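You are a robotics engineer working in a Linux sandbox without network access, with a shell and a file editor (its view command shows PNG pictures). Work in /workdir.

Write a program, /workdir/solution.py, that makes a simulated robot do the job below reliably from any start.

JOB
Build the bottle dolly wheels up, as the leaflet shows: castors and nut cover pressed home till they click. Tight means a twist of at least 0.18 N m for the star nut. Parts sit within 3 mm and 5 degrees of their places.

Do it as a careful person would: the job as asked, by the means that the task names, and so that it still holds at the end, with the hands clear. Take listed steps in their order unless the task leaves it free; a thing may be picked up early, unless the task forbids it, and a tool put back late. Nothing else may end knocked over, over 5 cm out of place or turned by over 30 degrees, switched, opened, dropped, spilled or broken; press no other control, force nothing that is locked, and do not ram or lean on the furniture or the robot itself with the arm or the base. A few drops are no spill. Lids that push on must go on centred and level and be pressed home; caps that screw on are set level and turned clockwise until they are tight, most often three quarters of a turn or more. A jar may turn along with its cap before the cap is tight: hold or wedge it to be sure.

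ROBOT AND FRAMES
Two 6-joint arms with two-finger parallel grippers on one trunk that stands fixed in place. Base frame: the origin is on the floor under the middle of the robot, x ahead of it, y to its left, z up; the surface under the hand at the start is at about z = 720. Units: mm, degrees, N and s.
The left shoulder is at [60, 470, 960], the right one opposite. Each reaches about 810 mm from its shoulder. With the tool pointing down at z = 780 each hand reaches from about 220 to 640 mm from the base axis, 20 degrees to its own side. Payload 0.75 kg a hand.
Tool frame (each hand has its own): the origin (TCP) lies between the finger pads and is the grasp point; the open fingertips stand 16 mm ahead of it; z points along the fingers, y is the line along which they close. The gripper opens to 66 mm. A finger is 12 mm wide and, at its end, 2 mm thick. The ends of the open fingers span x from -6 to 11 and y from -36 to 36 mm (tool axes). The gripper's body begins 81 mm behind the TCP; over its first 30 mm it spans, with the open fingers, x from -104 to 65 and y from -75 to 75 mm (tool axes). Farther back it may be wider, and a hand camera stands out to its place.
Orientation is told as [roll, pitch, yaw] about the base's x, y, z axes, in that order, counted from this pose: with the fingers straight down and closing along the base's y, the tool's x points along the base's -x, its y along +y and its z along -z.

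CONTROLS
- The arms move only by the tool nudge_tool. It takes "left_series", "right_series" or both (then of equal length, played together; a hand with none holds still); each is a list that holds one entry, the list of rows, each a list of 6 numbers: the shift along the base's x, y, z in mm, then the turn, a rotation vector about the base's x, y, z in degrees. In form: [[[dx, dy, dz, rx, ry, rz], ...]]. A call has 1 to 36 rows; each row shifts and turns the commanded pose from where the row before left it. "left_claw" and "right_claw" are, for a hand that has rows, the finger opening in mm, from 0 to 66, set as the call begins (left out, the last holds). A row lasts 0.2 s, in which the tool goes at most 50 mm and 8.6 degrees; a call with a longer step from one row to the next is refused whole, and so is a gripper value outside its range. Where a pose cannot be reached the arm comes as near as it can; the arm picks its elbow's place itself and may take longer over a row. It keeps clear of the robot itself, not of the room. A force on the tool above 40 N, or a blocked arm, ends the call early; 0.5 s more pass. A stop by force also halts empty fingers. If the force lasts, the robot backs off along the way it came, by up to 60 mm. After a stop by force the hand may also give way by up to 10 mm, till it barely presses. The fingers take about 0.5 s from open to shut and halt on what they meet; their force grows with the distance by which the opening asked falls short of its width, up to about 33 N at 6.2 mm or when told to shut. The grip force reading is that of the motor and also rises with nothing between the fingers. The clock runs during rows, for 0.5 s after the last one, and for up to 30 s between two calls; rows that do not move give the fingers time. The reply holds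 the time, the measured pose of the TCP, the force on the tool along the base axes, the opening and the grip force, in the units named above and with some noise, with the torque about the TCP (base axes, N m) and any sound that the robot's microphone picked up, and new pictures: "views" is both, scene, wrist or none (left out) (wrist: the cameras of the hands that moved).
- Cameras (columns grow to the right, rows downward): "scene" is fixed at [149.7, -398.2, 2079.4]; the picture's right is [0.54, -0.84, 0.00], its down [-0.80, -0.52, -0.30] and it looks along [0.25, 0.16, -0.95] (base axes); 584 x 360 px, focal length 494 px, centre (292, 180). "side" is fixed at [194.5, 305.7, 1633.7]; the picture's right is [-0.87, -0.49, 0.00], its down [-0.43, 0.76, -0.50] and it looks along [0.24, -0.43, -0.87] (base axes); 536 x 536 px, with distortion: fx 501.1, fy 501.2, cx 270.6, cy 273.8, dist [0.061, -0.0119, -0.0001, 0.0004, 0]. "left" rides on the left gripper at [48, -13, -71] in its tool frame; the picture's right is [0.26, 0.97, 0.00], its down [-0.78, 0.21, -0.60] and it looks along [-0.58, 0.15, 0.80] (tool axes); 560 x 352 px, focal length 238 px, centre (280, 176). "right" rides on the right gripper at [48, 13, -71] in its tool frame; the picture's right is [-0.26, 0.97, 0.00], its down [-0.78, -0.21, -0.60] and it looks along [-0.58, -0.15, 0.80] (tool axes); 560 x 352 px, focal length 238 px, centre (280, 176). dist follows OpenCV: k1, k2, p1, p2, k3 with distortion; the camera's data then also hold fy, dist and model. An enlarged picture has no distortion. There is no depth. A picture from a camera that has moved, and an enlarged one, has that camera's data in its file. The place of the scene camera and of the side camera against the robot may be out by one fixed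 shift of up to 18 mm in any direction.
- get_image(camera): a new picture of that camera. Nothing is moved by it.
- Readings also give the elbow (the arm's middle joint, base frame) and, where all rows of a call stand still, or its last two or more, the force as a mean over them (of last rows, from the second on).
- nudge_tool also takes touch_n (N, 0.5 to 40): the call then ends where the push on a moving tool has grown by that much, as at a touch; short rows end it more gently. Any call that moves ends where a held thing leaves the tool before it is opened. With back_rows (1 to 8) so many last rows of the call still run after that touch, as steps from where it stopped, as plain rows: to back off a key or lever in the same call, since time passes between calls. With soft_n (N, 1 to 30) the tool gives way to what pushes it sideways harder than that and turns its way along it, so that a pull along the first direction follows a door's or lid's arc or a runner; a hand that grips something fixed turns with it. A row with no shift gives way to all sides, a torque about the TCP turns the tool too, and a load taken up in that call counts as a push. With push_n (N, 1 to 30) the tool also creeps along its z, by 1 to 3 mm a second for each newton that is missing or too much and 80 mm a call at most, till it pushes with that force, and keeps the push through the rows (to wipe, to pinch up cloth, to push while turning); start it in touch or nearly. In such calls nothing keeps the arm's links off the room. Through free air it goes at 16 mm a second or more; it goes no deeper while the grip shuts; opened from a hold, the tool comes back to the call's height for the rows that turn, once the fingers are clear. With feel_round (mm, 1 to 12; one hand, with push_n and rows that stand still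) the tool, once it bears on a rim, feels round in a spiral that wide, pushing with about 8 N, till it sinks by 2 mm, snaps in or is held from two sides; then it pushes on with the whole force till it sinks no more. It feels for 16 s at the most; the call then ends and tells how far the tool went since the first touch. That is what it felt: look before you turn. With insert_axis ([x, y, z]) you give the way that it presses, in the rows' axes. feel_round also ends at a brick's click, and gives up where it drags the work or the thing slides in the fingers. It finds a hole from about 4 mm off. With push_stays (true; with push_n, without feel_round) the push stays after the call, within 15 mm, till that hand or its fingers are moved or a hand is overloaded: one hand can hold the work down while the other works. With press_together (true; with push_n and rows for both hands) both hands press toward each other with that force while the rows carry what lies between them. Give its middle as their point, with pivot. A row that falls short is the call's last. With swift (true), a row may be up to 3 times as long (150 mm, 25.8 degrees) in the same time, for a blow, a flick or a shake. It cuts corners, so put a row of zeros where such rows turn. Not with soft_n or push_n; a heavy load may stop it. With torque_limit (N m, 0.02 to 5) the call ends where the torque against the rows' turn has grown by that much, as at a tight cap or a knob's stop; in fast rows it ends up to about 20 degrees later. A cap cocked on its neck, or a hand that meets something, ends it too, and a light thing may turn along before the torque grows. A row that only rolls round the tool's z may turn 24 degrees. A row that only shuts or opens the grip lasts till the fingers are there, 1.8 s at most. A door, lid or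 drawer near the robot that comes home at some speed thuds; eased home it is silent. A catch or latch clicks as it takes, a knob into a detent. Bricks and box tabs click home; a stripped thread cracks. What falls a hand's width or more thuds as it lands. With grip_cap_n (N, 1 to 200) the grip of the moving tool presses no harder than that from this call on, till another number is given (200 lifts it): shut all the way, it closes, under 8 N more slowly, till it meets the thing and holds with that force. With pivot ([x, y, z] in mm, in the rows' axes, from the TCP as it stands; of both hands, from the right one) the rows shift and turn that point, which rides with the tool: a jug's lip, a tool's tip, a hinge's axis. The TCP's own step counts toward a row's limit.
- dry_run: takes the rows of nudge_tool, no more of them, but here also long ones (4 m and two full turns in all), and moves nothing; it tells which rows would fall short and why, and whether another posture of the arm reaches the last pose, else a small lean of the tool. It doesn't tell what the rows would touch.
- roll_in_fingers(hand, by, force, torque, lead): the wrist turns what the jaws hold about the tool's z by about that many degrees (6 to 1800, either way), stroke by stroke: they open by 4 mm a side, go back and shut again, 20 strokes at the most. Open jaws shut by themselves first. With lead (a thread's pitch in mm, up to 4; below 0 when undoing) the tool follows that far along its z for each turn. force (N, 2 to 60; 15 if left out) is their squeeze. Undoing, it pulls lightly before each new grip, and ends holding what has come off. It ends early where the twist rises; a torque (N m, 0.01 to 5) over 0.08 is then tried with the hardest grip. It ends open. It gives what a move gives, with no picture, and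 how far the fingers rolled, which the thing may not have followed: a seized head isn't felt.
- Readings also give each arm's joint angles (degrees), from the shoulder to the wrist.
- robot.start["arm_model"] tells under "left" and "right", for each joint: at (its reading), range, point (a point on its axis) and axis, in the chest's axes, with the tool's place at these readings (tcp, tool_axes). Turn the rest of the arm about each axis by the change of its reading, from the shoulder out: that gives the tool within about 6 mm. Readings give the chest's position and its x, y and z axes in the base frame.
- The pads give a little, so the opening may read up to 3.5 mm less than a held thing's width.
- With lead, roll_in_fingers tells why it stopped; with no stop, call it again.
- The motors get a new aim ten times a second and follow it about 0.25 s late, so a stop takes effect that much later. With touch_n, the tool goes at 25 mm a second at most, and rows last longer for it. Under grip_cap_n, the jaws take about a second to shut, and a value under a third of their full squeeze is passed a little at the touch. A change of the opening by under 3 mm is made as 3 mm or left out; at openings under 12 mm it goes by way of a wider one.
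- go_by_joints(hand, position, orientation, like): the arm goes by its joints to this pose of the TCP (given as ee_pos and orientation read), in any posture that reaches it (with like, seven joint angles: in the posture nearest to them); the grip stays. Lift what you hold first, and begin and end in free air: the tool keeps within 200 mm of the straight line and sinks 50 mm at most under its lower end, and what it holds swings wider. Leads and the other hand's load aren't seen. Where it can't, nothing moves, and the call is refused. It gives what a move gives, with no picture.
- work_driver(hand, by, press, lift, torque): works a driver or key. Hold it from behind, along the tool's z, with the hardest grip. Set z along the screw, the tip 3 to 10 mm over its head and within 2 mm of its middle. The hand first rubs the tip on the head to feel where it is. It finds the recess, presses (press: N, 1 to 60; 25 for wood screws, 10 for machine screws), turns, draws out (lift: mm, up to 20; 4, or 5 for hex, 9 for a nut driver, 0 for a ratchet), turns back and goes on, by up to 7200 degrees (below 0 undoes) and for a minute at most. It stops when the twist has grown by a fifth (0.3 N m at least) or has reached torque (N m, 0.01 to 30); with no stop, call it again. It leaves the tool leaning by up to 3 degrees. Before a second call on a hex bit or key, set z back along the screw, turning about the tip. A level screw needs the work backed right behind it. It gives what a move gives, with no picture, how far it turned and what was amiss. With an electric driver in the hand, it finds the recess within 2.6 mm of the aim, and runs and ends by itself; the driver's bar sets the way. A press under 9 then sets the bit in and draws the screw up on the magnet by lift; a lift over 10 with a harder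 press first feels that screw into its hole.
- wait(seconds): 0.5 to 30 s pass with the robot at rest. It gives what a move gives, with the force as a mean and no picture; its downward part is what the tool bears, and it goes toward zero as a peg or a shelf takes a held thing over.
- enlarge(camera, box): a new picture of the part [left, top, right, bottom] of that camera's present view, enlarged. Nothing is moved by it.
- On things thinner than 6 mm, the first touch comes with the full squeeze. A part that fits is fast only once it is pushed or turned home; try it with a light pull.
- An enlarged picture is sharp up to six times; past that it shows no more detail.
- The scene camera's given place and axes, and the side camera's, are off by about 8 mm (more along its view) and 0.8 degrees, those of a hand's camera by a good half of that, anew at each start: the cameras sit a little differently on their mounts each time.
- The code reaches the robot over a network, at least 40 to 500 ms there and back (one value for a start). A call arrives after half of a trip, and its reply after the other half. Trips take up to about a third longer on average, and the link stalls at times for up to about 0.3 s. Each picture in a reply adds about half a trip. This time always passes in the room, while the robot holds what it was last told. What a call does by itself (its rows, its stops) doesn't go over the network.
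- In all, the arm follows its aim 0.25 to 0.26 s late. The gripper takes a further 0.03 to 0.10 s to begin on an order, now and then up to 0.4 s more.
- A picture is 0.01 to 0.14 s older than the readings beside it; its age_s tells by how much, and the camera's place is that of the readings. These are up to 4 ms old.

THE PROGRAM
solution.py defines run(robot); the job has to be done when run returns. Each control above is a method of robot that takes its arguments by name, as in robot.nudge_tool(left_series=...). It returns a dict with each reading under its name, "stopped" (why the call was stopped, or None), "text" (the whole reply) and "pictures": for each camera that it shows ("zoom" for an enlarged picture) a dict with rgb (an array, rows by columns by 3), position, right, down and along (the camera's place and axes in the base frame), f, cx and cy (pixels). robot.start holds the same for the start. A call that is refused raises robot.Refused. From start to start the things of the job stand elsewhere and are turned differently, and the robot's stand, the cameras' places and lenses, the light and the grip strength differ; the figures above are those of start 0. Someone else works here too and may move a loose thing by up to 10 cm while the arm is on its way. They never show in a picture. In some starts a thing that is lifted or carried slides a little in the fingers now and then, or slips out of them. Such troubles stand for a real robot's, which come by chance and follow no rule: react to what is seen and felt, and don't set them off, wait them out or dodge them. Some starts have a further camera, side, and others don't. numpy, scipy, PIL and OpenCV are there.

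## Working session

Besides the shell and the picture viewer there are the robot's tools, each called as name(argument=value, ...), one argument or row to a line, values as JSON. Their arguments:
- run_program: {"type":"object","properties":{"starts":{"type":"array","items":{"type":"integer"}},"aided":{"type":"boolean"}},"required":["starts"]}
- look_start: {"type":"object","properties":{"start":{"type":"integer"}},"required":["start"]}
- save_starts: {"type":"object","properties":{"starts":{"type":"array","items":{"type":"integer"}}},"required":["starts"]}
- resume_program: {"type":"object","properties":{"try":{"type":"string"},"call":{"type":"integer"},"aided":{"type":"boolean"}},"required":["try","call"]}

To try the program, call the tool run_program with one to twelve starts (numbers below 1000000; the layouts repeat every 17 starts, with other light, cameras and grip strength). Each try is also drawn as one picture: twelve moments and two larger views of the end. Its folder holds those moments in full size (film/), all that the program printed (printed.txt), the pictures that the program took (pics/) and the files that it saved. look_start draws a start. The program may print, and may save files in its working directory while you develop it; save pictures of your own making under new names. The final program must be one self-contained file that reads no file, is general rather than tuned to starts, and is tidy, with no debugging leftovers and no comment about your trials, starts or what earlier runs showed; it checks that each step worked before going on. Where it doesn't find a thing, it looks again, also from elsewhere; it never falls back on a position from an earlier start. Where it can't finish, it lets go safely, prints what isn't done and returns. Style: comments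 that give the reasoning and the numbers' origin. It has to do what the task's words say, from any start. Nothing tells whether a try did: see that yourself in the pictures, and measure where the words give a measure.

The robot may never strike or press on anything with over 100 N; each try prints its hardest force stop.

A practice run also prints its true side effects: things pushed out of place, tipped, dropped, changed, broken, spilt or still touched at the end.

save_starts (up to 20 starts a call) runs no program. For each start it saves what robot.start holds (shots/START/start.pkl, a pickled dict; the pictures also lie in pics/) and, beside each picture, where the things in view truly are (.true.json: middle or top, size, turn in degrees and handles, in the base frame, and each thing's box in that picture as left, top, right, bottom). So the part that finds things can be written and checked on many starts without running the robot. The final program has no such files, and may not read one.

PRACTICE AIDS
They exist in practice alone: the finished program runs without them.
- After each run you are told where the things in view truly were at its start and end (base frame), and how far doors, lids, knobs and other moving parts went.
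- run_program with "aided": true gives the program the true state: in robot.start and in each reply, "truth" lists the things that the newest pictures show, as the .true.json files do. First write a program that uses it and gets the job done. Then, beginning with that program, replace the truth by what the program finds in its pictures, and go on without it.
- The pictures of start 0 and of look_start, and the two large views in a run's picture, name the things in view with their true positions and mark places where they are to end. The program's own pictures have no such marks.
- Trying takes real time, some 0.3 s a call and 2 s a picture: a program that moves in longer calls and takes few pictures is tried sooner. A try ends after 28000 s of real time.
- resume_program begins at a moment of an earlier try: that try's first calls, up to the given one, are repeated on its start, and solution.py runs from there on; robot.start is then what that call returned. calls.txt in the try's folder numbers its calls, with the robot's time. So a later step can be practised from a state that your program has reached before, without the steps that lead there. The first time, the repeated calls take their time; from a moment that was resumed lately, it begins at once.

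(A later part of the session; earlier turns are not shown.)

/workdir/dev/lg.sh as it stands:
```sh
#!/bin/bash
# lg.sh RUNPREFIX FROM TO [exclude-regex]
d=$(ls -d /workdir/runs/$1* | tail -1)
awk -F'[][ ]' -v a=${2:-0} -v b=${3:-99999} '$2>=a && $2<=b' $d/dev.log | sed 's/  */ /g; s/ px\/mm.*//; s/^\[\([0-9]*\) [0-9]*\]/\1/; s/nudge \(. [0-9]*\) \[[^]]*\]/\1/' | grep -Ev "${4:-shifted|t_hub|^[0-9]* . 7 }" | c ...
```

```bash
cd /workdir && for s in 52 54 57 60 61 63; do echo == $s; grep -E "fit#.* arm " runs/042_start$s/dev.log | sed 's/  */ /g; s/px\/mm//' | head -8 | cut -c1-110; done; W=150 dev/lg.sh 042_start60 176 197 'shifted|t_hub|^[0-9]* . '; W=150 dev/lg.sh 042_start54 159 176 'shifted|t_hub|^[0-9]* . '; cat dev/fits.py dev/off.py
```

```text
== 52
[99 158] fit#42 arm e0.73 w0.46 c0.65 s0.89 [485.2 227.3 735.1] yaw -105.2 tilt 2.6  2.4
[100 158] fit#43 arm e0.72 w0.45 c0.71 s0.89 [430.7 242.3 735.1] yaw -105.2 tilt 2.6  2.4
[101 158] fit#44 arm e0.73 w0.53 c0.98 s0.89 [267.2 287.6 735. ] yaw -105.2 tilt 2.6  2.5
[102 158] fit#45 arm e0.71 w0.47 c0.97 s0.89 [376.2 257.3 735.1] yaw -105.2 tilt 2.6  2.5
[103 158] fit#46 arm e0.70 w0.45 c0.97 s0.89 [321.7 272.2 735.1] yaw -105.2 tilt 2.6  2.5
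[105 166] fit#47 arm e0.78 w0.73 c0.99 s0.90 [485.3 226.8 737. ] yaw -105.0 tilt 3.2  2.4
[108 168] fit#48 arm e0.81 w0.76 c1.00 s0.83 [485.1 227.5 735.9] yaw -105.2 tilt 2.7  2.7
[114 178] fit#49 arm e0.77 w0.69 c1.00 s0.58 [483.4 228.5 775.1] yaw -105.0 tilt 2.5  3.3
== 54
[111 210] fit#55 arm e0.67 w0.65 c0.99 s0.89 [440.3 247.2 734.9] yaw -85.3 tilt 2.6  1.7
[112 210] fit#56 arm e0.78 w0.76 c0.99 s0.90 [495.9 251.8 734.9] yaw -85.3 tilt 2.6  1.7
[113 210] fit#57 arm e0.74 w0.71 c0.99 s0.89 [273.6 233.2 734.9] yaw -85.3 tilt 2.6  1.7
[114 210] fit#58 arm e0.79 w0.71 c0.99 s0.91 [329.2 237.9 734.9] yaw -85.4 tilt 2.6  1.7
[115 210] fit#59 arm e0.71 w0.71 c0.99 s0.89 [384.7 242.5 734.9] yaw -85.5 tilt 2.6  1.7
[117 223] fit#60 arm e0.79 w0.70 c0.99 s0.77 [499.3 252.3 737.6] yaw -85.4 tilt 2.4  2.6
[120 226] fit#61 arm e0.81 w0.71 c0.99 s0.78 [498.9 252.4 737.5] yaw -85.4 tilt 2.6  2.8
[127 238] fit#62 arm e0.76 w0.65 c0.99 s0.56 [497. 255.9 773.5] yaw -85.0 tilt 3.3  3.3
== 57
[95 148] fit#38 arm e0.77 w0.56 c0.97 s0.89 [461. 238.3 735.2] yaw -75.1 tilt 2.6  2.3
[96 148] fit#39 arm e0.78 w0.57 c0.97 s0.89 [406.2 223.7 735.1] yaw -75.1 tilt 2.6  2.3
[97 148] fit#40 arm e0.78 w0.60 c0.95 s0.89 [351.4 209.1 735.1] yaw -75.1 tilt 2.6  2.3
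[98 148] fit#41 arm e0.79 w0.64 c0.90 s0.89 [296.7 194.6 735.1] yaw -75.1 tilt 2.6  2.3
[99 148] fit#42 arm e0.35 w0.30 c0.88 s0.89 [246.5 180.6 735. ] yaw -80.7 tilt 2.6  2.4
[102 155] fit#43 arm e0.76 w0.64 c0.81 s0.82 [242.5 179.6 733.2] yaw -75.2 tilt 3.3  2.0
[104 158] fit#44 arm e0.83 w0.80 c1.00 s0.73 [405.2 223.1 734.1] yaw -75.2 tilt 3.7  2.7
[107 160] fit#45 arm e0.81 w0.75 c0.99 s0.87 [405.4 221.8 735.2] yaw -75.4 tilt 2.5  2.6
== 60
[99 165] fit#41 arm e0.81 w0.70 c0.94 s0.87 [644. 250.5 735. ] yaw -84.3 tilt 2.6  1.7
[100 165] fit#42 arm e0.80 w0.69 c0.90 s0.87 [587.7 244.6 735. ] yaw -84.3 tilt 2.6  1.7
[101 165] fit#43 arm e0.80 w0.71 c0.79 s0.87 [531.6 238.7 735. ] yaw -84.3 tilt 2.6  1.8
[102 165] fit#44 arm e0.79 w0.73 c0.97 s0.87 [475.5 232.7 735. ] yaw -84.3 tilt 2.6  1.8
[103 165] fit#45 arm e0.78 w0.74 c0.97 s0.86 [419.5 226.9 735. ] yaw -84.4 tilt 2.6  1.8
[105 175] fit#46 arm e0.85 w0.82 c0.99 s0.74 [533. 237.7 734.9] yaw -84.2 tilt 3.1  2.6
[108 178] fit#47 arm e0.82 w0.76 c0.99 s0.70 [533.2 237. 735.8] yaw -84.4 tilt 2.3  3.0
[114 188] fit#48 arm e0.81 w0.76 c1.00 s0.56 [533.9 236. 773.5] yaw -84.6 tilt 2.7  3.7
== 61
[102 180] fit#54 arm e0.76 w0.72 c0.98 s0.89 [442.8 138.9 735. ] yaw -81.6 tilt 2.6  2.1
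[103 180] fit#55 arm e0.80 w0.72 c0.99 s0.91 [498.4 146.9 735. ] yaw -81.7 tilt 2.6  2.1
[104 180] fit#56 arm e0.65 w0.63 c0.98 s0.89 [387.4 130.9 735. ] yaw -81.6 tilt 2.6  2.1
[105 180] fit#57 arm e0.73 w0.73 c0.98 s0.89 [553.9 154.9 735. ] yaw -81.7 tilt 2.6  2.1
[106 180] fit#58 arm e0.72 w0.72 c0.98 s0.89 [609.3 162.8 735. ] yaw -81.7 tilt 2.6  2.1
[108 192] fit#59 arm e0.81 w0.72 c0.99 s0.83 [498.7 146.1 736.4] yaw -81.6 tilt 2.4  2.5
[111 195] fit#60 arm e0.81 w0.75 c1.00 s0.69 [498.7 146.8 735.4] yaw -81.7 tilt 2.6  3.0
[117 206] fit#61 arm e0.81 w0.73 c1.00 s0.43 [497.2 149.3 769.4] yaw -81.1 tilt 1.7  3.7
== 63
[97 175] fit#50 arm e0.60 w0.46 c0.85 s0.89 [230. 235. 734.7] yaw -106.1 tilt 2.6  2.4
[98 175] fit#51 arm e0.64 w0.49 c0.94 s0.89 [336.2 204. 734.7] yaw -106.2 tilt 2.6  2.4
[99 175] fit#52 arm e0.64 w0.47 c0.70 s0.89 [283.2 219.5 734.7] yaw -106.2 tilt 2.6  2.4
[100 175] fit#53 arm e0.63 w0.47 c0.94 s0.88 [389.4 188.4 734.7] yaw -106.2 tilt 2.6  2.4
[101 175] fit#54 arm e0.64 w0.50 c0.98 s0.88 [442.5 173. 734.7] yaw -106.2 tilt 2.6  2.3
[103 185] fit#55 arm e0.33 w0.28 c0.90 s0.76 [444.4 179.3 727.1] yaw -106.7 tilt 2.5  2.1
[103 185] fit#56 arm e0.79 w0.72 c0.99 s0.92 [448.5 174.2 739.6] yaw -105.9 tilt 2.6  2.3
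[106 188] fit#57 arm e0.81 w0.74 c1.00 s0.91 [448.3 174. 738.8] yaw -106.0 tilt 2.3  2.6
177 fit#71 arm e0.76 w0.69 c0.98 s1.00 [477.1 231.1 736.6] yaw -84.3 tilt 3.0
180 fit#72 arm e0.81 w0.78 c0.99 s0.91 [476.9 232.1 735.6] yaw -84.4 tilt 2.3
182 lined up [ -1.08 5.47 -27.62 -0.2 0.39 0.46] step [ -0.61 6.15 -27.48]
186 fit#73 arm e0.70 w0.66 c0.99 s0.81 [474.6 233.5 774.1] yaw -84.8 tilt 1.9
188 fit#74 arm e0.67 w0.61 c0.25 s0.80 [374. -44.5 847. ] yaw 80.2 tilt 0.5
188 fit#75 arm e0.67 w0.61 c0.25 s0.80 [374. -44.5 847. ] yaw 80.2 tilt 0.5
189 fit#76 t_dolly e0.82 w0.77 c0.90 s0.62 [426.3 -56.4 745.7] yaw 8.3 tilt 0.1
189 mis [-101.24 -62.94 112.99 0.22 0.43 -0.5 ]
191 fit#78 arm e0.61 w0.60 c0.24 s0.81 [399.1 -25.4 805.1] yaw 80.3 tilt 0.6
191 fit#79 arm e0.61 w0.60 c0.24 s0.81 [399.1 -25.4 805.1] yaw 80.3 tilt 0.6
192 fit#80 t_dolly e0.85 w0.83 c0.86 s0.42 [426.4 -56.1 745.9] yaw 8.3 tilt 0.0
192 mis [-76.22 -44.02 70.57 0.44 0.41 -0.46]
194 fit#82 arm e0.61 w0.58 c0.25 s0.81 [387.2 19.3 828.1] yaw 80.4 tilt 1.8
194 fit#83 arm e0.58 w0.54 c0.25 s0.75 [387.5 18.7 829.8] yaw 80.8 tilt 1.6
195 fit#84 t_dolly e0.85 w0.79 c0.84 s0.20 [426.8 -56.6 745.9] yaw 8.3 tilt 0.0
195 mis [-88.45 1.21 93.36 1.23 1.19 -0.33]
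195 SETBACK the arm is not to be seen in the fingers
197 fit#86 arm e0.65 w0.57 c0.26 s0.81 [372.6 -38.4 850.6] yaw 80.6 tilt 0.5
197 fit#87 arm e0.65 w0.57 c0.26 s0.81 [372.6 -38.4 850.6] yaw 80.6 tilt 0.5
160 fit#78 arm e0.78 w0.63 c0.97 s0.81 [443.3 248.4 737.6] yaw -85.4 tilt 3.2
163 fit#79 arm e0.82 w0.75 c0.99 s0.73 [443.2 249.2 736.7] yaw -85.2 tilt 3.1
165 lined up [ -2.07 -1.05 -24.7 0.08 0.2 -0.5 ] step [ -1.33 -0.51 -24.75]
169 fit#80 arm e0.79 w0.69 c0.99 s0.54 [443.6 251. 772.3] yaw -84.7 tilt 2.5
171 fit#81 arm e0.74 w0.67 c1.00 s0.55 [361.2 47.9 845.8] yaw 159.2 tilt 0.3
172 fit#82 t_dolly e0.74 w0.69 c0.90 s0.56 [357.9 10.8 745.8] yaw 14.3 tilt 0.1
172 mis [ 75.46 46.07 112.01 0.09 -0.12 0.62]
175 lined up [ 0.68 -0.22 -3.46 -0.24 -0.19 -0.11] step [ 0.01 -0.02 -3.46]
176 fit#84 arm e0.74 w0.64 c1.00 s0.56 [284.9 4.1 758.1] yaw 158.8 tilt 1.2
import sys,glob,cv2,numpy as np
run=sorted(glob.glob('/workdir/runs/%s*'%sys.argv[1]))[-1]; F=sorted(glob.glob(run+'/fits/*.jpg'))
want=eval(sys.argv[2]) if len(sys.argv)>2 else None
F=[f for f in F if want is None or (want in f if isinstance(want,str) else int(f.split('/')[-1].split('_')[0]) in want)]
cols=int(sys.argv[3]) if len(sys.argv)>3 else 6; W=min(1700//cols,840); H=W*352//560
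M=np.zeros(((len(F)+cols-1)//cols*H,cols*W,3),np.uint8)
for k,f in enumerate(F): M[k//cols*H:k//cols*H+H,k%cols*W:k%cols*W+W]=cv2.resize(cv2.imread(f),(W,H),interpolation=cv2.INTER_AREA if W<560 else cv2.INTER_CUBIC)
cv2.imwrite('/workdir/view/a.png',M); print(run,len(F))
import os,sys,glob,json
_cwd=os.getcwd(); os.chdir('/tmp')
exec(''.join(open(f).read() for f in sorted(glob.glob('/workdir/src/*.py')))+open('/workdir/dev/hooks.py').read())
os.chdir(_cwd)
def rundir(r): return sorted(glob.glob('/workdir/runs/%s*'%r))[-1]
def zoomdata(r,n):
    d=json.load(open(rundir(r)+'/pics/%03d_zoom.json'%n)); d['rgb']=cv2.imread(rundir(r)+'/pics/%03d_zoom.png'%n)[...,::-1].copy(); return d
def loadck(r,n):
    class U(pickle.Unpickler):
        def persistent_load(s,i): return None if i=='robot' else KINDS[i[1:]] if i[0]=='K' else KINDS[i[1:]].shape if i[0]=='S' else globals()[i[1:]]
    return U(open(rundir(r)+'/ck_%d.pkl'%n,'rb')).load()[0]
def sheet(ims,cols,fn='/workdir/view/a.png',sc=1):
    if sc!=1: ims=[cv2.resize(i,None,fx=sc,fy=sc,interpolation=cv2.INTER_AREA if sc<1 else cv2.INTER_CUBIC) for i in ims]
    H=max(i.shape[0] for i in ims); W=max(i.shape[1] for i in ims)
    M=np.zeros(((len(ims)+cols-1)//cols*H,cols*W,3),np.uint8)
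    for k,im in enumerate(ims): M[k//cols*H:k//cols*H+im.shape[0],k%cols*W:k%cols*W+im.shape[1]]=im
    cv2.imwrite(fn,M[...,::-1])
def cams(r):
    out={}
    with open(rundir(r)+'/cams.pkl','rb') as f:
        while True:
            try: n,z,c,fi=pickle.load(f); out[n]=(z,c,fi)
            except EOFError: return out
def pic_of(r,n):
    C=cams(r); z,c,fi=C[n]; z-=min(v[0] for v in C.values())-1; F=sorted(glob.glob(rundir(r)+'/pics/*_zoom.json'),key=lambda f:int(os.path.basename(f).split('_')[0]))
    f=F[len(F)-len(C)+z-1]
    return Picture(zoomdata(r,int(os.path.basename(f).split('_')[0])),c,[(FINGERS[k],w) for k,w in fi])
def wire(pic,shape,T,im,col=(0,255,0)):
    for u in pic.project(place(T,shape.points[shape.visible_edges(place(inv(T),pic.pose[:3,3]))])):
        if abs(u).max()<5000: cv2.circle(im,tuple(np.round(u*16).astype(int)),12,col,-1,cv2.LINE_AA,4)
    return im
```

```bash
cd /workdir && cat src/d_vision.py
```

```text
# ---------------------------------------------------------------------------------------------
# Vision: parts are found by matching their models' edges and colours to a picture.
# ---------------------------------------------------------------------------------------------

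def ramp(value, low, high):
    return np.clip((value - low) / (high - low), 0, 1)


def camera_pose(data):
    u, _, v = np.linalg.svd(np.array([data['right'], data['down'], data['along']]).T)
    return pose(data['position'], u @ v)


def sample(image, pixels):
    pixels = pixels.astype(np.float32)
    return cv2.remap(image, pixels[..., 0], pixels[..., 1], cv2.INTER_LINEAR,
                     borderMode=cv2.BORDER_REPLICATE)


class View:
    """A camera's lens and pose, and the (shape, pose) pairs that may be in the way of what is
    looked for."""

    def __init__(self, data, camera, blockers=()):
        self.pose, self.blockers = camera, list(blockers)
        self.f, self.centre = data['f'], np.array([data['cx'], data['cy']]) - 0.5
        self.size = np.array(data['rgb'].shape[1::-1])

    def project(self, points):
        v = (points - self.pose[:3, 3]) @ self.pose[:3, :3]
        return v[..., :2] / np.maximum(v[..., 2:], 1e-3) * self.f + self.centre

    def shows(self, points):
        """Which of the points are in the frame and not hidden."""
        pixels = self.project(points)
        free = ((pixels > 3) & (pixels < self.size - 4)).all(1)
        for shape, where in self.blockers:
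            back = inv(where)
            free[free] = ~shape.hides(place(back, self.pose[:3, 3]), place(back, points[free]), 0.8)
        return free

    def scale(self, point):
        """Pixels per mm at a point."""
        return self.f / max((point - self.pose[:3, 3]) @ self.pose[:3, 2], 1)


class Picture(View):
    """A view with its undistorted image. The data's white is the colour in which this camera
    sees the grey hub, once that is known."""

    def __init__(self, data, camera, blockers=()):
        super().__init__(data, camera, blockers)
        self.rgb, self.white = data['rgb'], data.get('white')
        # On a log scale an edge is as strong in shade as in sunlight.
        self.log = cv2.GaussianBlur(np.log(self.rgb.astype(np.float32) + 25), (0, 0), 0.8)

    def smooth(self):
        return cv2.GaussianBlur(self.rgb.astype(np.float32) + 8, (0, 0), 0.8)

    def colours(self):
        """For each paint, how well each pixel suits it. Against the hub's grey, the warmth is about
        -0.35 for blue, 0.07 for the wood, 0.24 for the trays and 0.55 for yellow."""
        white, cast = (135, 0.15) if self.white is None else (self.white, 0)
        r, g, b = np.moveaxis(self.smooth / np.float32(white), 2, 0)
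        warmth, gold, light = (r - b) / (r + b), (g - b) / (g + b), (r + g + b) / 3
        neutral = ramp(np.abs(warmth - 0.01) - cast, 0.15, 0.07)
        glare = 0.12 * ramp(self.smooth[..., 0], 225, 255)
        return {'yellow': ramp(gold + glare, 0.18, 0.28) * ramp(r, 0.45, 0.7),
                'blue': ramp(warmth, -0.06, -0.16),
                'brown': ramp(warmth, 0.12, 0.18) * ramp(gold, 0.27, 0.21),
                'wood': ramp(warmth, 0.0, 0.04) * ramp(warmth, 0.18, 0.12) * ramp(light, 0.3, 0.5),
                'dark': ramp(light, 0.9, 0.62) * ramp(np.abs(warmth), 0.22, 0.13),
                'tyre': neutral * ramp(light, 0.3, 0.5) * ramp(light, 1.5, 1.2),
                'grey': neutral * ramp(light, 0.4, 0.65)}

    def skin_pixels(self, shape, where):
        """The skin samples that show, and where."""
        index = shape.visible_skin(place(inv(where), self.pose[:3, 3]))
        index = index[self.shows(place(where, shape.skin[index]))]
        return index, self.project(place(where, shape.skin[index]))

    def tint(self, shape, where):
        return np.median(sample(self.smooth, self.skin_pixels(shape, where)[1][None])[0], 0)

    def behind(self, blockers):
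        """The same picture, knowing of more things in the way."""
        picture = copy.copy(self)
        picture.colours, picture.blockers = self.colours, self.blockers + list(blockers)
        return picture


def offset(a, b, centre):
    """Shift and turn, about the body's point centre, that take pose b to pose a."""
    return np.r_[place(a, centre) - place(b, centre), rotvec(a[:3, :3] @ b[:3, :3].T)]


def moved(t, step, centre):
    return shifted(turned(t, step[3:], place(t, centre)), step[:3])


class Sighting:
    """A fitted pose. edges and colour are the shares of the visible edges and surface that the
    picture bears out, and weakest is that share among the edges of the worst direction. seen is the
    share of the edges that were in view, and information is the inverse covariance of the pose
    that the picture alone gives."""

    def __init__(self, where, edges=0.0, weakest=0.0, colour=0.0, seen=0.0, information=None):
        self.pose, self.edges, self.weakest, self.colour, self.seen = where, edges, weakest, colour, seen
        self.information = information

    @property
    def score(self):
        return (2 * self.edges + self.colour) / 3


def edge_evidence(picture, shape, where, reach):
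    """Searches across each visible model edge for steps in brightness. Returns the places of
    the steps (pixels), their strengths (0 to 1), how a change of pose moves each edge, each
    sample's length and direction in the picture, and the share of the edges in view."""
    index = shape.visible_edges(place(inv(where), picture.pose[:3, 3]))
    free = picture.shows(place(where, shape.points[index]))
    seen = shape.lengths[index][free].sum() / max(shape.lengths[index].sum(), 1e-9)
    index = index[free]
    if len(index) < 12:
        return None
    points = place(where, shape.points[index])
    pixels = picture.project(points)
    along = (picture.project(points + 0.1 * shape.tangents[index] @ where[:3, :3].T) - pixels) * 10
    lengths, along = np.linalg.norm(along, axis=1) * shape.lengths[index], unit(along)
    across = along[:, ::-1] * [1, -1]
    steps = np.arange(-reach - 2, reach + 3)
    line = pixels[:, None] + steps[:, None] * across[:, None]
    profile = sum(sample(picture.log, line + k * along[:, None]) for k in (-1.5, 0, 1.5)) / 3
    slope = np.linalg.norm(profile[:, 2:] - profile[:, :-2], axis=2) / 2
    a, b, c = slope[:, :-2], slope[:, 1:-1], slope[:, 2:]
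    peak = (b > a) & (b >= c)
    places = steps[2:-2] + peak * 0.5 * (a - c) / np.minimum(a - 2 * b + c, -1e-9)
    strengths = peak * b ** 2 / (b ** 2 + 0.03 ** 2)  # 0.03 a pixel is well over the grain
    v = place(inv(picture.pose), points)
    pull = np.c_[across, -np.sum(across * v[:, :2], 1) / v[:, 2]] * picture.f / v[:, 2:]
    pull = pull @ picture.pose[:3, :3].T
    jacobian = np.c_[pull, np.radians(np.cross(points - place(where, shape.centre), pull))]
    return places, strengths, jacobian, lengths, heading(along), seen


def colour_match(picture, shape, where):
    index, pixels = picture.skin_pixels(shape, where)
    shares, weights = [0.0], [1e-3]
    for paint, suits in picture.colours.items():
        own = pixels[shape.skin_colours[index] == paint]
        if len(own):
            shares.append(sample(suits, own[None]).mean())
            weights.append(len(own) ** 0.5)  # small patches tell as much as they can
    return np.average(shares, weights=weights)


def fit(picture, shape, where, spread, prior=None, capture=4.0):
    """Fits a pose to the picture's edges, from at most about capture mm off. The edges pull
    first from afar and then from ever nearer. spread is the doubt about the prior pose: six
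    standard deviations along and about the base's axes, or a covariance."""
    prior = where if prior is None else prior
    spread = np.asarray(spread, float)
    stiffness = np.diag(spread ** -2) if spread.ndim == 1 else np.linalg.inv(spread)
    skin = place(where, shape.skin)
    middle = skin[np.linalg.norm(picture.project(skin) - picture.size / 2, axis=1).argmin()]
    widest = np.clip(capture * picture.scale(middle) / 1.5, 1.5, 14)
    for width in np.geomspace(widest, 1.0, 2 + int(np.log(widest) / np.log(1.7))):
        evidence = edge_evidence(picture, shape, where, int(2.5 * width + 2))
        if evidence is None:
            return Sighting(where)
        places, strengths, jacobian, lengths, directions, seen = evidence
        pull_back, step = stiffness @ offset(prior, where, shape.centre), np.zeros(6)
        for _ in range(6):
            votes = strengths * np.exp(-0.5 * ((places - (jacobian @ step)[:, None]) / width) ** 2)
            total = votes.sum(1)
            # Errors along an edge go together: count one measurement for every 20 pixels.
            weights = total / (total + 0.3) * lengths / 20 / (0.7 * width) ** 2
            information = jacobian.T @ (jacobian * weights[:, None])
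            targets = np.sum(votes * places, 1) / (total + 1e-9)
            step = np.linalg.solve(information + stiffness, jacobian.T @ (weights * targets) + pull_back)
        where = moved(where, step, shape.centre)
    support = (strengths * np.exp(-0.5 * ((places - (jacobian @ step)[:, None]) / 1.2) ** 2)).max(1)
    support /= shape.crispness
    bins = lengths * (np.cos(np.radians(directions - np.arange(0, 180, 30)[:, None])) ** 4 + 0.02)
    return Sighting(where, np.average(support, weights=lengths), np.min(bins @ support / bins.sum(1)),
                    colour_match(picture, shape, where), seen, information)


def plan_features(picture, centre, height, half, grain):
    """The picture as seen on a level plane at this height, in cells of grain mm: eight layers
    for edges by their direction, then one for each paint."""
    ticks = np.arange(-half, half + 1) * grain
    grid = np.stack([*np.meshgrid(ticks + centre[0], ticks + centre[1], indexing='ij'),
                     np.full((len(ticks),) * 2, height)], -1)
    pixels = picture.project(grid)
    blur = max(0.3, 0.4 * grain * picture.scale(np.r_[centre[:2], height]))
    plan = sample(cv2.GaussianBlur(picture.log, (0, 0), blur), pixels)
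    gx, gy = cv2.Sobel(plan, -1, 0, 1) / 8, cv2.Sobel(plan, -1, 1, 0) / 8
    energy = np.sum(gx * gx + gy * gy, 2) + 0.04 ** 2
    c, s = np.sum(gx * gx - gy * gy, 2) / energy, np.sum(2 * gx * gy, 2) / energy
    edges = [np.maximum(c * np.cos(a) + s * np.sin(a), 0) ** 2 for a in np.arange(8) * np.pi / 4]
    edges = np.array([cv2.GaussianBlur(cv2.dilate(e.astype(np.float32), None), (0, 0), 0.8) for e in edges])
    paints = [sample(cv2.GaussianBlur(p, (0, 0), blur), pixels) for p in picture.colours.values()]
    # Print and clutter have edges in all directions, so only the excess in one direction counts.
    layers = np.concatenate([1.5 * (edges - 0.7 * edges.mean(0)), paints]).astype(np.float32)
    coarse = grid[::4, ::4]
    free = picture.shows(coarse.reshape(-1, 3)).reshape(coarse.shape[:2])
    hidden = ~np.kron(free, np.ones((4, 4), bool))[:len(ticks), :len(ticks)]
    layers[:8, hidden], layers[8:, hidden] = 0.15, 0.3
    return layers


def template(picture, shape, where, height, grain):
    """The layers, cells (from the shape's centre) and weights at which plan_features should be
    high when the shape has this pose."""
    eye, middle = picture.pose[:3, 3], place(where, shape.centre)
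    edges, skin, paints, weights = shape.sketch(place(inv(where), eye))

    def on_plane(points):
        points = place(where, points)
        return (eye + (points - eye) * (height - eye[2]) / (points[:, 2:] - eye[2]) - middle)[:, :2]

    spots = on_plane(shape.points[edges])
    ways = heading(on_plane(shape.points[edges] + 0.1 * shape.tangents[edges]) - spots) + 90
    layers = np.r_[np.round(ways / 22.5) % 8, 8 + paints].astype(int)
    cells = np.round(np.vstack([spots, on_plane(shape.skin[skin])]) / grain).astype(int)
    return layers, cells, np.r_[np.full(len(edges), 0.6 / len(edges)), 0.4 * weights].astype(np.float32)


def sweep(picture, shape, stances, centre, reach, count):
    """Tries each stance (a pose, of which the turn and height count) at every place within
    reach of centre, and returns the count best as (score, pose)."""
    grain = np.clip(shape.radius / 22, 1.0, 2.5)
    height = np.mean([place(s, shape.centre)[2] for s in stances])
    # One template serves for a tile so small that the view's direction changes by 10 degrees.
    distance = np.linalg.norm(picture.pose[:3, 3] - [*centre[:2], height])
    tiles = int(np.ceil(reach / (0.18 * distance)))
    span = int(np.ceil(reach / tiles / grain / 2)) * 2
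    rim = int(2.2 * shape.radius / grain)
    half = span + rim
    i, j = (a.ravel() for a in np.meshgrid(*[np.arange(-span, span + 1, 2 if reach > 15 else 1)] * 2))
    found = []
    for tile in itertools.product((np.arange(tiles) * 2 + 1 - tiles) * reach / tiles, repeat=2):
        middle = np.r_[np.asarray(centre[:2]) + tile, height]
        corners = middle + box((-span * grain, 0, span * grain), (-span * grain, 0, span * grain), (0,))
        if not picture.shows(corners).any():
            continue
        layers, side = plan_features(picture, middle, height, half, grain).ravel(), 2 * half + 1
        best, which, poses = np.full(len(i), -1.0), np.zeros(len(i), int), []
        for k, stance in enumerate(stances):
            poses.append(shifted(stance, [*(middle - place(stance, shape.centre))[:2], 0]))
            kinds, cells, weights = template(picture, shape, poses[-1], height, grain)
            cells = np.clip(cells, -rim, rim) + half
            scores = layers[(i * side + j)[:, None] + ((kinds * side + cells[:, 0]) * side + cells[:, 1])] @ weights
            top = scores.argmax()
            found.append((scores[top], shifted(poses[k], [i[top] * grain, j[top] * grain, 0])))
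            which[scores > best], best = k, np.maximum(best, scores)
        for _ in range(count):
            top = best.argmax()
            found.append((best[top], shifted(poses[which[top]], [i[top] * grain, j[top] * grain, 0])))
            best[np.hypot(i - i[top], j - j[top]) * grain < 14] = -1
    return sorted(found, key=lambda f: -f[0])
```

```bash
cd /workdir && python3 dev/fits.py 042_start60 '[48,71,72,73,74,78]' 3 && cp view/a.png view/b.png; W=150 dev/lg.sh 042_start54 175 246 'shifted|^[0-9]* . 7'; W=150 dev/lg.sh 042_start60 176 187 'XX'
```

```text
/workdir/runs/042_start60 6
175 lined up [ 0.68 -0.22 -3.46 -0.24 -0.19 -0.11] step [ 0.01 -0.02 -3.46]
176 fit#84 arm e0.74 w0.64 c1.00 s0.56 [284.9 4.1 758.1] yaw 158.8 tilt 1.2
177 fit#85 t_dolly e0.74 w0.72 c0.96 s0.15 [357.7 11.8 746.2] yaw 14.3 tilt 0.0
177 fit#86 t_hub e0.69 w0.63 c0.95 s0.15 [367.8 -29.1 746.2] yaw 14.6 tilt 0.0
177 mis [-0.72 1.1 23.83 1.09 -0.46 0.19]
178 l 6 -> [300.2, 0.3, 761.4] F [-1.9, 4.0, 5.3] M [0.0, -0.1, 0.08] w 28.8 
179 fit#87 arm e0.72 w0.64 c1.00 s0.55 [285.6 3.5 751.5] yaw 158.8 tilt 1.3
180 fit#88 t_dolly e0.77 w0.76 c0.95 s0.19 [357.5 11.7 746.4] yaw 14.3 tilt 0.0
180 fit#89 t_hub e0.73 w0.67 c0.94 s0.18 [367.8 -29.2 746.4] yaw 14.7 tilt 0.0
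180 mis [ 0.32 0.66 17.23 1.02 -0.72 0.18]
181 l 3 -> [300.9, -0.8, 760.8] F [-3.1, 4.7, 7.7] M [-0.04, -0.18, 0.07] w 28.8 
182 fit#90 arm e0.74 w0.66 c1.00 s0.55 [285.9 2.6 751.2] yaw 158.8 tilt 1.3
183 fit#91 t_dolly e0.75 w0.74 c0.93 s0.18 [357.6 11. 746.7] yaw 14.5 tilt 0.0
183 fit#92 t_hub e0.70 w0.64 c0.91 s0.18 [368. -29.9 746.7] yaw 15.0 tilt 0.0
183 mis [ 0.54 0.32 17.26 0.3 -1.26 0.04]
184 l 6 -> [299.8, 2.2, 767.8] F [-0.5, -3.3, -3.2] M [-0.04, -0.03, 0.05] w 28.8 
185 fit#93 arm e0.77 w0.68 c1.00 s0.55 [284. 5.8 758.6] yaw 158.7 tilt 1.0
185 ENTER arm [-1.5 0. ] False [ 0.54 0.32 17.26 0.3 -1.26 0.04]
188 lined up [ 0.3 -0.6 -2.67 0.33 0.31 0.33] step [ 0.01 -0.02 -2.67]
189 fit#94 arm e0.77 w0.68 c1.00 s0.55 [284.9 4.4 758.1] yaw 158.5 tilt 0.6
190 fit#95 t_dolly e0.77 w0.71 c0.95 s0.15 [357.8 10.9 746.3] yaw 14.5 tilt 0.0
190 fit#96 t_hub e0.71 w0.68 c0.94 s0.14 [368.2 -29.9 746.3] yaw 14.9 tilt 0.0
190 mis [-1.08 2.2 24.11 0.13 -0.64 -0.29]
191 l 6 -> [301.5, -0.1, 761.0] F [-0.7, 1.6, 5.2] M [0.02, -0.13, 0.04] w 28.8 
192 fit#97 arm e0.74 w0.66 c1.00 s0.55 [286.1 3.1 751.5] yaw 158.6 tilt 0.8
193 fit#98 t_dolly e0.75 w0.74 c0.92 s0.19 [358.2 11. 746.4] yaw 14.5 tilt 0.0
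193 fit#99 t_hub e0.70 w0.64 c0.90 s0.19 [368.6 -29.8 746.4] yaw 14.8 tilt 0.0
193 mis [-0.05 0.67 17.69 -0.35 -0.75 -0.18]
194 l 3 -> [301.8, -0.4, 760.8] F [-2.3, 4.3, 8.0] M [-0.02, -0.2, 0.06] w 28.8 
195 fit#100 arm e0.75 w0.67 c1.00 s0.55 [286.6 2.7 751.3] yaw 158.7 tilt 1.0
196 fit#101 t_dolly e0.75 w0.74 c0.93 s0.19 [357.9 10.7 746.5] yaw 14.5 tilt 0.0
196 fit#102 t_hub e0.72 w0.67 c0.91 s0.18 [368.3 -30.2 746.5] yaw 15.0 tilt 0.0
196 mis [ 0.52 0.41 17.43 -0.4 -0.95 -0.18]
197 l 6 -> [301.6, -1.9, 773.5] F [0.3, -0.2, -3.5] M [-0.04, 0.02, -0.01] w 28.8 
198 fit#103 arm e0.75 w0.69 c1.00 s0.53 [286.6 1.2 760. ] yaw 158.9 tilt 2.4
198 ENTER arm [-1.5 0. ] False [ 0.52 0.41 17.43 -0.4 -0.95 -0.18]
202 lined up [ 0.38 -0.09 -2.99 0.31 0.31 0.13] step [ 0.02 -0.04 -2.99]
203 fit#104 arm e0.74 w0.65 c1.00 s0.56 [286.4 4.3 758.2] yaw 158.9 tilt 0.4
204 fit#105 t_dolly e0.78 w0.74 c0.95 s0.17 [358.6 10.8 746.4] yaw 14.5 tilt 0.0
204 fit#106 t_hub e0.74 w0.72 c0.94 s0.16 [369. -30. 746.3] yaw 14.8 tilt 0.0
204 mis [-0.26 2.44 23.95 0.15 -0.39 0.06]
205 l 6 -> [302.1, 0.7, 764.9] F [-2.3, 5.0, 6.1] M [-0.07, -0.17, 0.01] w 28.8 
206 fit#107 arm e0.75 w0.67 c1.00 s0.56 [286.7 3.7 751.5] yaw 159.0 tilt 0.3
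207 fit#108 t_dolly e0.77 w0.73 c0.94 s0.20 [358.9 11.1 746.1] yaw 14.4 tilt 0.0
207 fit#109 t_hub e0.72 w0.71 c0.92 s0.20 [369.4 -29.6 746.1] yaw 14.6 tilt 0.0
207 mis [-0.13 1.46 17.53 -0.13 -0.33 0.27]
208 l 3 -> [302.7, -0.2, 764.3] F [-3.4, 4.3, 8.4] M [-0.04, -0.25, 0.0] w 29.1 
209 fit#110 arm e0.75 w0.68 c1.00 s0.57 [286.9 3.1 750.9] yaw 159.0 tilt 1.3
210 fit#111 t_dolly e0.77 w0.75 c0.94 s0.20 [358.9 11.3 746.3] yaw 14.4 tilt 0.0
210 fit#112 t_hub e0.73 w0.71 c0.91 s0.20 [369.3 -29.5 746.3] yaw 14.7 tilt 0.0
210 mis [ 0.28 0.58 17.56 -0.83 -1.1 0.27]
212 fit#113 arm e0.76 w0.68 c1.00 s0.55 [286.1 4.1 764. ] yaw 158.9 tilt 1.2
212 ENTER arm [-2. 1.] False [ 0.28 0.58 17.56 -0.83 -1.1 0.27]
215 lined up [-0.01 1.15 -2.79 0.46 0.22 0. ] step [ 0.02 -0.04 -2.78]
216 fit#114 arm e0.75 w0.68 c1.00 s0.55 [285.2 3.1 757.9] yaw 158.8 tilt 0.5
217 fit#115 t_dolly e0.77 w0.74 c0.93 s0.18 [358.7 11.2 746.2] yaw 14.4 tilt 0.0
217 fit#116 t_hub e0.72 w0.71 c0.93 s0.18 [369.2 -29.6 746.2] yaw 14.6 tilt 0.0
217 mis [-1.61 0.7 23.9 0.15 -0.52 0.06]
218 l 6 -> [302.2, -1.0, 764.8] F [-1.8, 1.6, 4.3] M [0.01, -0.13, 0.06] w 28.8 
219 fit#117 arm e0.75 w0.68 c1.00 s0.56 [286.4 2.1 751.3] yaw 158.9 tilt 0.5
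220 fit#118 t_dolly e0.76 w0.73 c0.94 s0.20 [358.3 10.6 746.4] yaw 14.6 tilt 0.0
220 fit#119 t_hub e0.72 w0.69 c0.92 s0.21 [368.9 -30.3 746.4] yaw 15.1 tilt 0.0
220 mis [ 0.09 0.43 17.28 0.06 -0.57 -0.06]
221 l 3 -> [302.8, -1.9, 764.3] F [-1.1, 3.5, 7.3] M [0.01, -0.17, 0.08] w 28.8 
222 fit#120 arm e0.75 w0.67 c1.00 s0.55 [287.4 1.1 751. ] yaw 159.0 tilt 1.1
223 fit#121 t_dolly e0.74 w0.72 c0.94 s0.20 [358.8 10.1 746.5] yaw 14.9 tilt 0.0
223 fit#122 t_hub e0.70 w0.68 c0.92 s0.20 [369.6 -30.8 746.5] yaw 15.5 tilt 0.0
223 mis [ 0.63 -0.19 17.11 -0.52 -1.03 -0.26]
223 ENTER arm [-2. -1.] True [ 0.63 -0.19 17.11 -0.52 -1.03 -0.26]
224 l 6 -> [302.9, -2.4, 756.3] F [-5.7, 11.7, 22.6] M [0.28, 0.0, -0.02] w 28.8 
224 > slide left
225 l 12 -> [305.3, -63.9, 758.8] F [-3.9, 10.3, 2.0] M [-0.08, 0.0, -0.03] w 28.8 
225 > let_go left
226 l 2 -> [305.6, -63.5, 757.6] F [5.1, -8.3, 0.8] M [0.14, -0.04, -0.09] w 28.8 
227 l 1 {'left_claw': 45.1} -> [305.0, -62.3, 757.7] F [0.0, 2.9, -0.6] M [-0.06, 0.01, -0.05] w 44.8 
228 > confirm left arm arm
229 fit#123 arm e0.50 w0.18 c1.00 s0.69 [279.4 -66.7 740.6] yaw -160.6 tilt 3.3
229 fit#124 arm e0.15 w0.13 c0.51 s0.61 [283.3 -44.6 734.7] yaw 59.9 tilt 2.4
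230 fit#125 arm e0.56 w0.24 c1.00 s0.64 [271.4 -69.4 740. ] yaw 18.9 tilt 3.9
231 fit#126 t_dolly6 e0.67 w0.64 c0.83 s0.54 [342.6 -12.3 746.2] yaw 51.9 tilt 0.0
231 fit#127 t_hub e0.64 w0.55 c0.78 s0.53 [375.8 -38.3 746.2] yaw 52.1 tilt 0.0
231 SEATED arm False [ -19.55 -6.65 5.79 5.67 2.06 -177.08]
232 l 6 {'left_claw': 66.0} -> [326.3, -39.6, 827.6] F [6.7, -9.0, -2.4] M [0.06, -0.02, 0.03] w 65.8 
233 fit#128 arm e0.55 w0.27 c0.97 s0.78 [275.2 -68.5 741.3] yaw 17.5 tilt 6.5
234 fit#129 t_dolly e0.72 w0.69 c0.85 s0.81 [343.4 -11.5 745.2] yaw 51.4 tilt 0.1
234 fit#130 t_hub e0.72 w0.68 c0.81 s0.77 [376.2 -37.9 745.2] yaw 51.9 tilt 0.1
234 SEATED arm False [ -16. -6.43 8.15 10.08 -0.28 -178.26]
234 SETBACK lost track of the arm
234 > find_again arm
234 > search arm
235 l 25 -> [263.4, 637.4, 1066.1] F [2.4, 1.5, 2.0] M [0.01, -0.02, 0.05] w 65.8 
237 fit#131 arm e0.50 w0.33 c0.98 s0.94 [290.2 -65.4 734.9] yaw 17.4 tilt 2.6
238 fit#132 arm e0.63 w0.58 c0.99 s0.87 [288.5 -66. 734.9] yaw -163.0 tilt 2.6
238 > grasp left
239 l 14 {'left_claw': 66.0} -> [406.4, 285.1, 830.0] F [-4.3, 1.6, 0.8] M [0.01, -0.11, -0.05] w 65.8 
240 fit#133 arm e0.80 w0.66 c0.99 s0.78 [386.6 245.2 735.5] yaw -85.3 tilt 3.8
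243 fit#134 arm e0.77 w0.58 c0.99 s0.75 [386.7 244.4 736.3] yaw -85.5 tilt 2.4
245 lined up [ 0.74 0.06 -24.3 -0.3 -0.08 -0.02] step [ -0.43 1.08 -24.24]
246 l 5 -> [397.0, 248.2, 745.6] F [-1.3, -0.6, 1.0] M [0.02, 0.05, -0.06] w 44.0 
176 l 9 {'left_claw': 66.0} -> [497.2, 217.6, 843.7] F [5.1, -3.0, -1.7] M [-0.02, -0.07, 0.04] w 65.8 
177 fit#71 arm e0.76 w0.69 c0.98 s1.00 [477.1 231.1 736.6] yaw -84.3 tilt 3.0
179 l 19 {'left_claw': 44.0} -> [487.4, 199.3, 805.7] F [1.1, -0.9, 2.2] M [0.04, 0.04, -0.05] w 43.8 
180 fit#72 arm e0.81 w0.78 c0.99 s0.91 [476.9 232.1 735.6] yaw -84.4 tilt 2.3
181 l 7 -> [485.6, 201.5, 776.5] F [0.1, -0.5, 2.2] M [0.01, 0.05, 0.0] w 43.8 
182 l 7 -> [488.2, 208.7, 772.9] F [-0.1, -2.0, 1.0] M [0.0, 0.08, -0.02] w 43.8 
182 lined up [ -1.08 5.47 -27.62 -0.2 0.39 0.46] step [ -0.61 6.15 -27.48]
183 l 5 -> [486.8, 215.4, 743.8] F [1.4, -0.7, 1.9] M [-0.01, 0.09, -0.05] w 43.8 
183 shifted [ -1.24 6.82 -29.05 -0.04 -0.09 -0.14]
184 l 1 {'left_claw': 0.0} -> [486.9, 215.7, 743.6] F [-1.4, -0.4, 3.0] M [-0.06, 0.07, -0.03] w 29.0 
185 l 9 -> [485.3, 216.9, 781.4] F [1.1, 0.0, -3.7] M [-0.11, -0.04, 0.03] w 29.0 
186 fit#73 arm e0.70 w0.66 c0.99 s0.81 [474.6 233.5 774.1] yaw -84.8 tilt 1.9
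186 > take_aim left arm
187 l 27 -> [384.9, -24.7, 849.9] F [-3.3, 4.2, 0.3] M [0.06, 0.0, 0.04] w 29.0 
```

View /workdir/view/b.png

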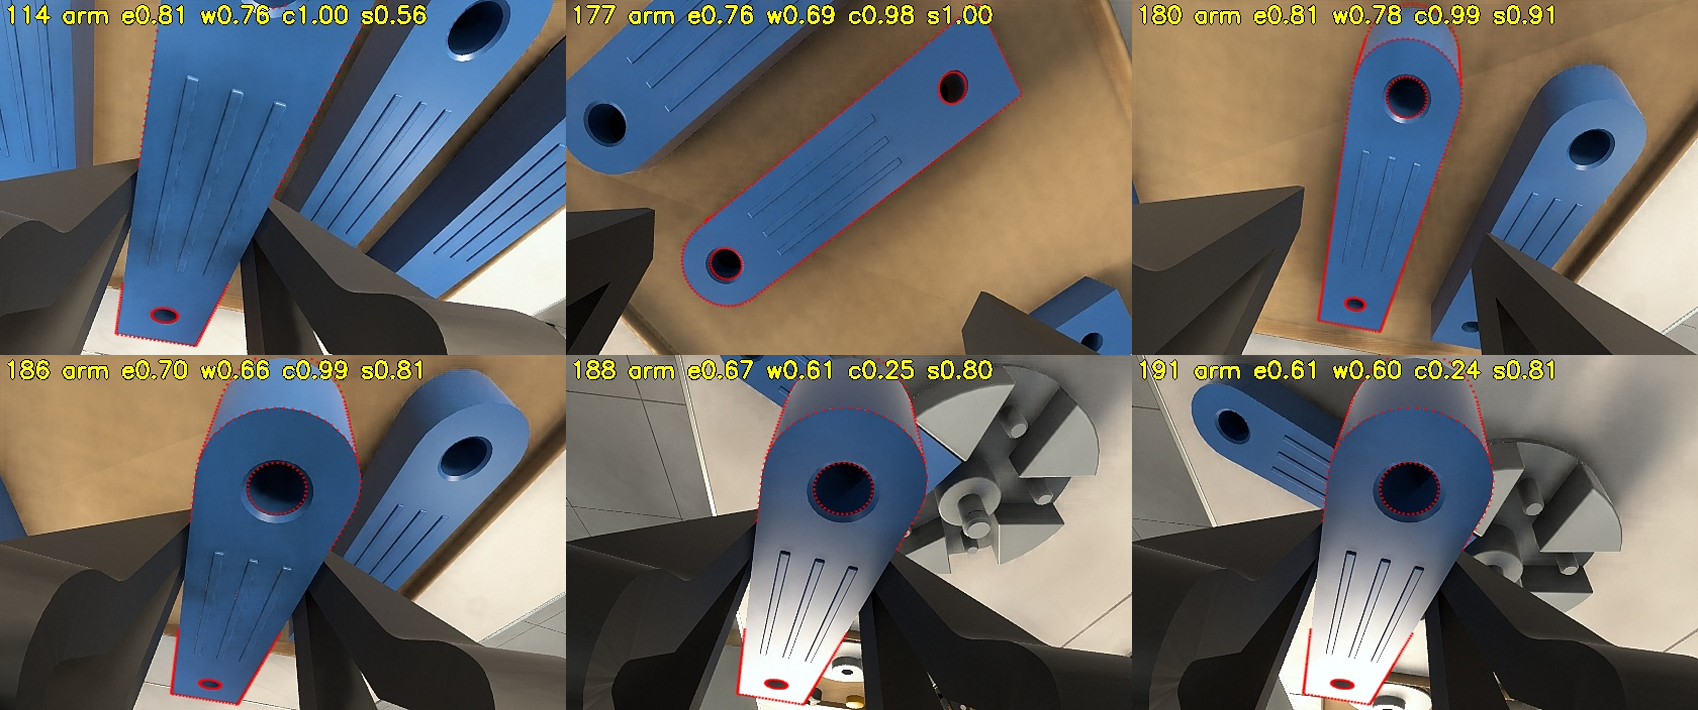

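```bash
cd /workdir && python3 dev/fits.py 042_start54 '[79,80,84,85,90,91,120,121,123]' 3
```

```text
/workdir/runs/042_start54 9
```

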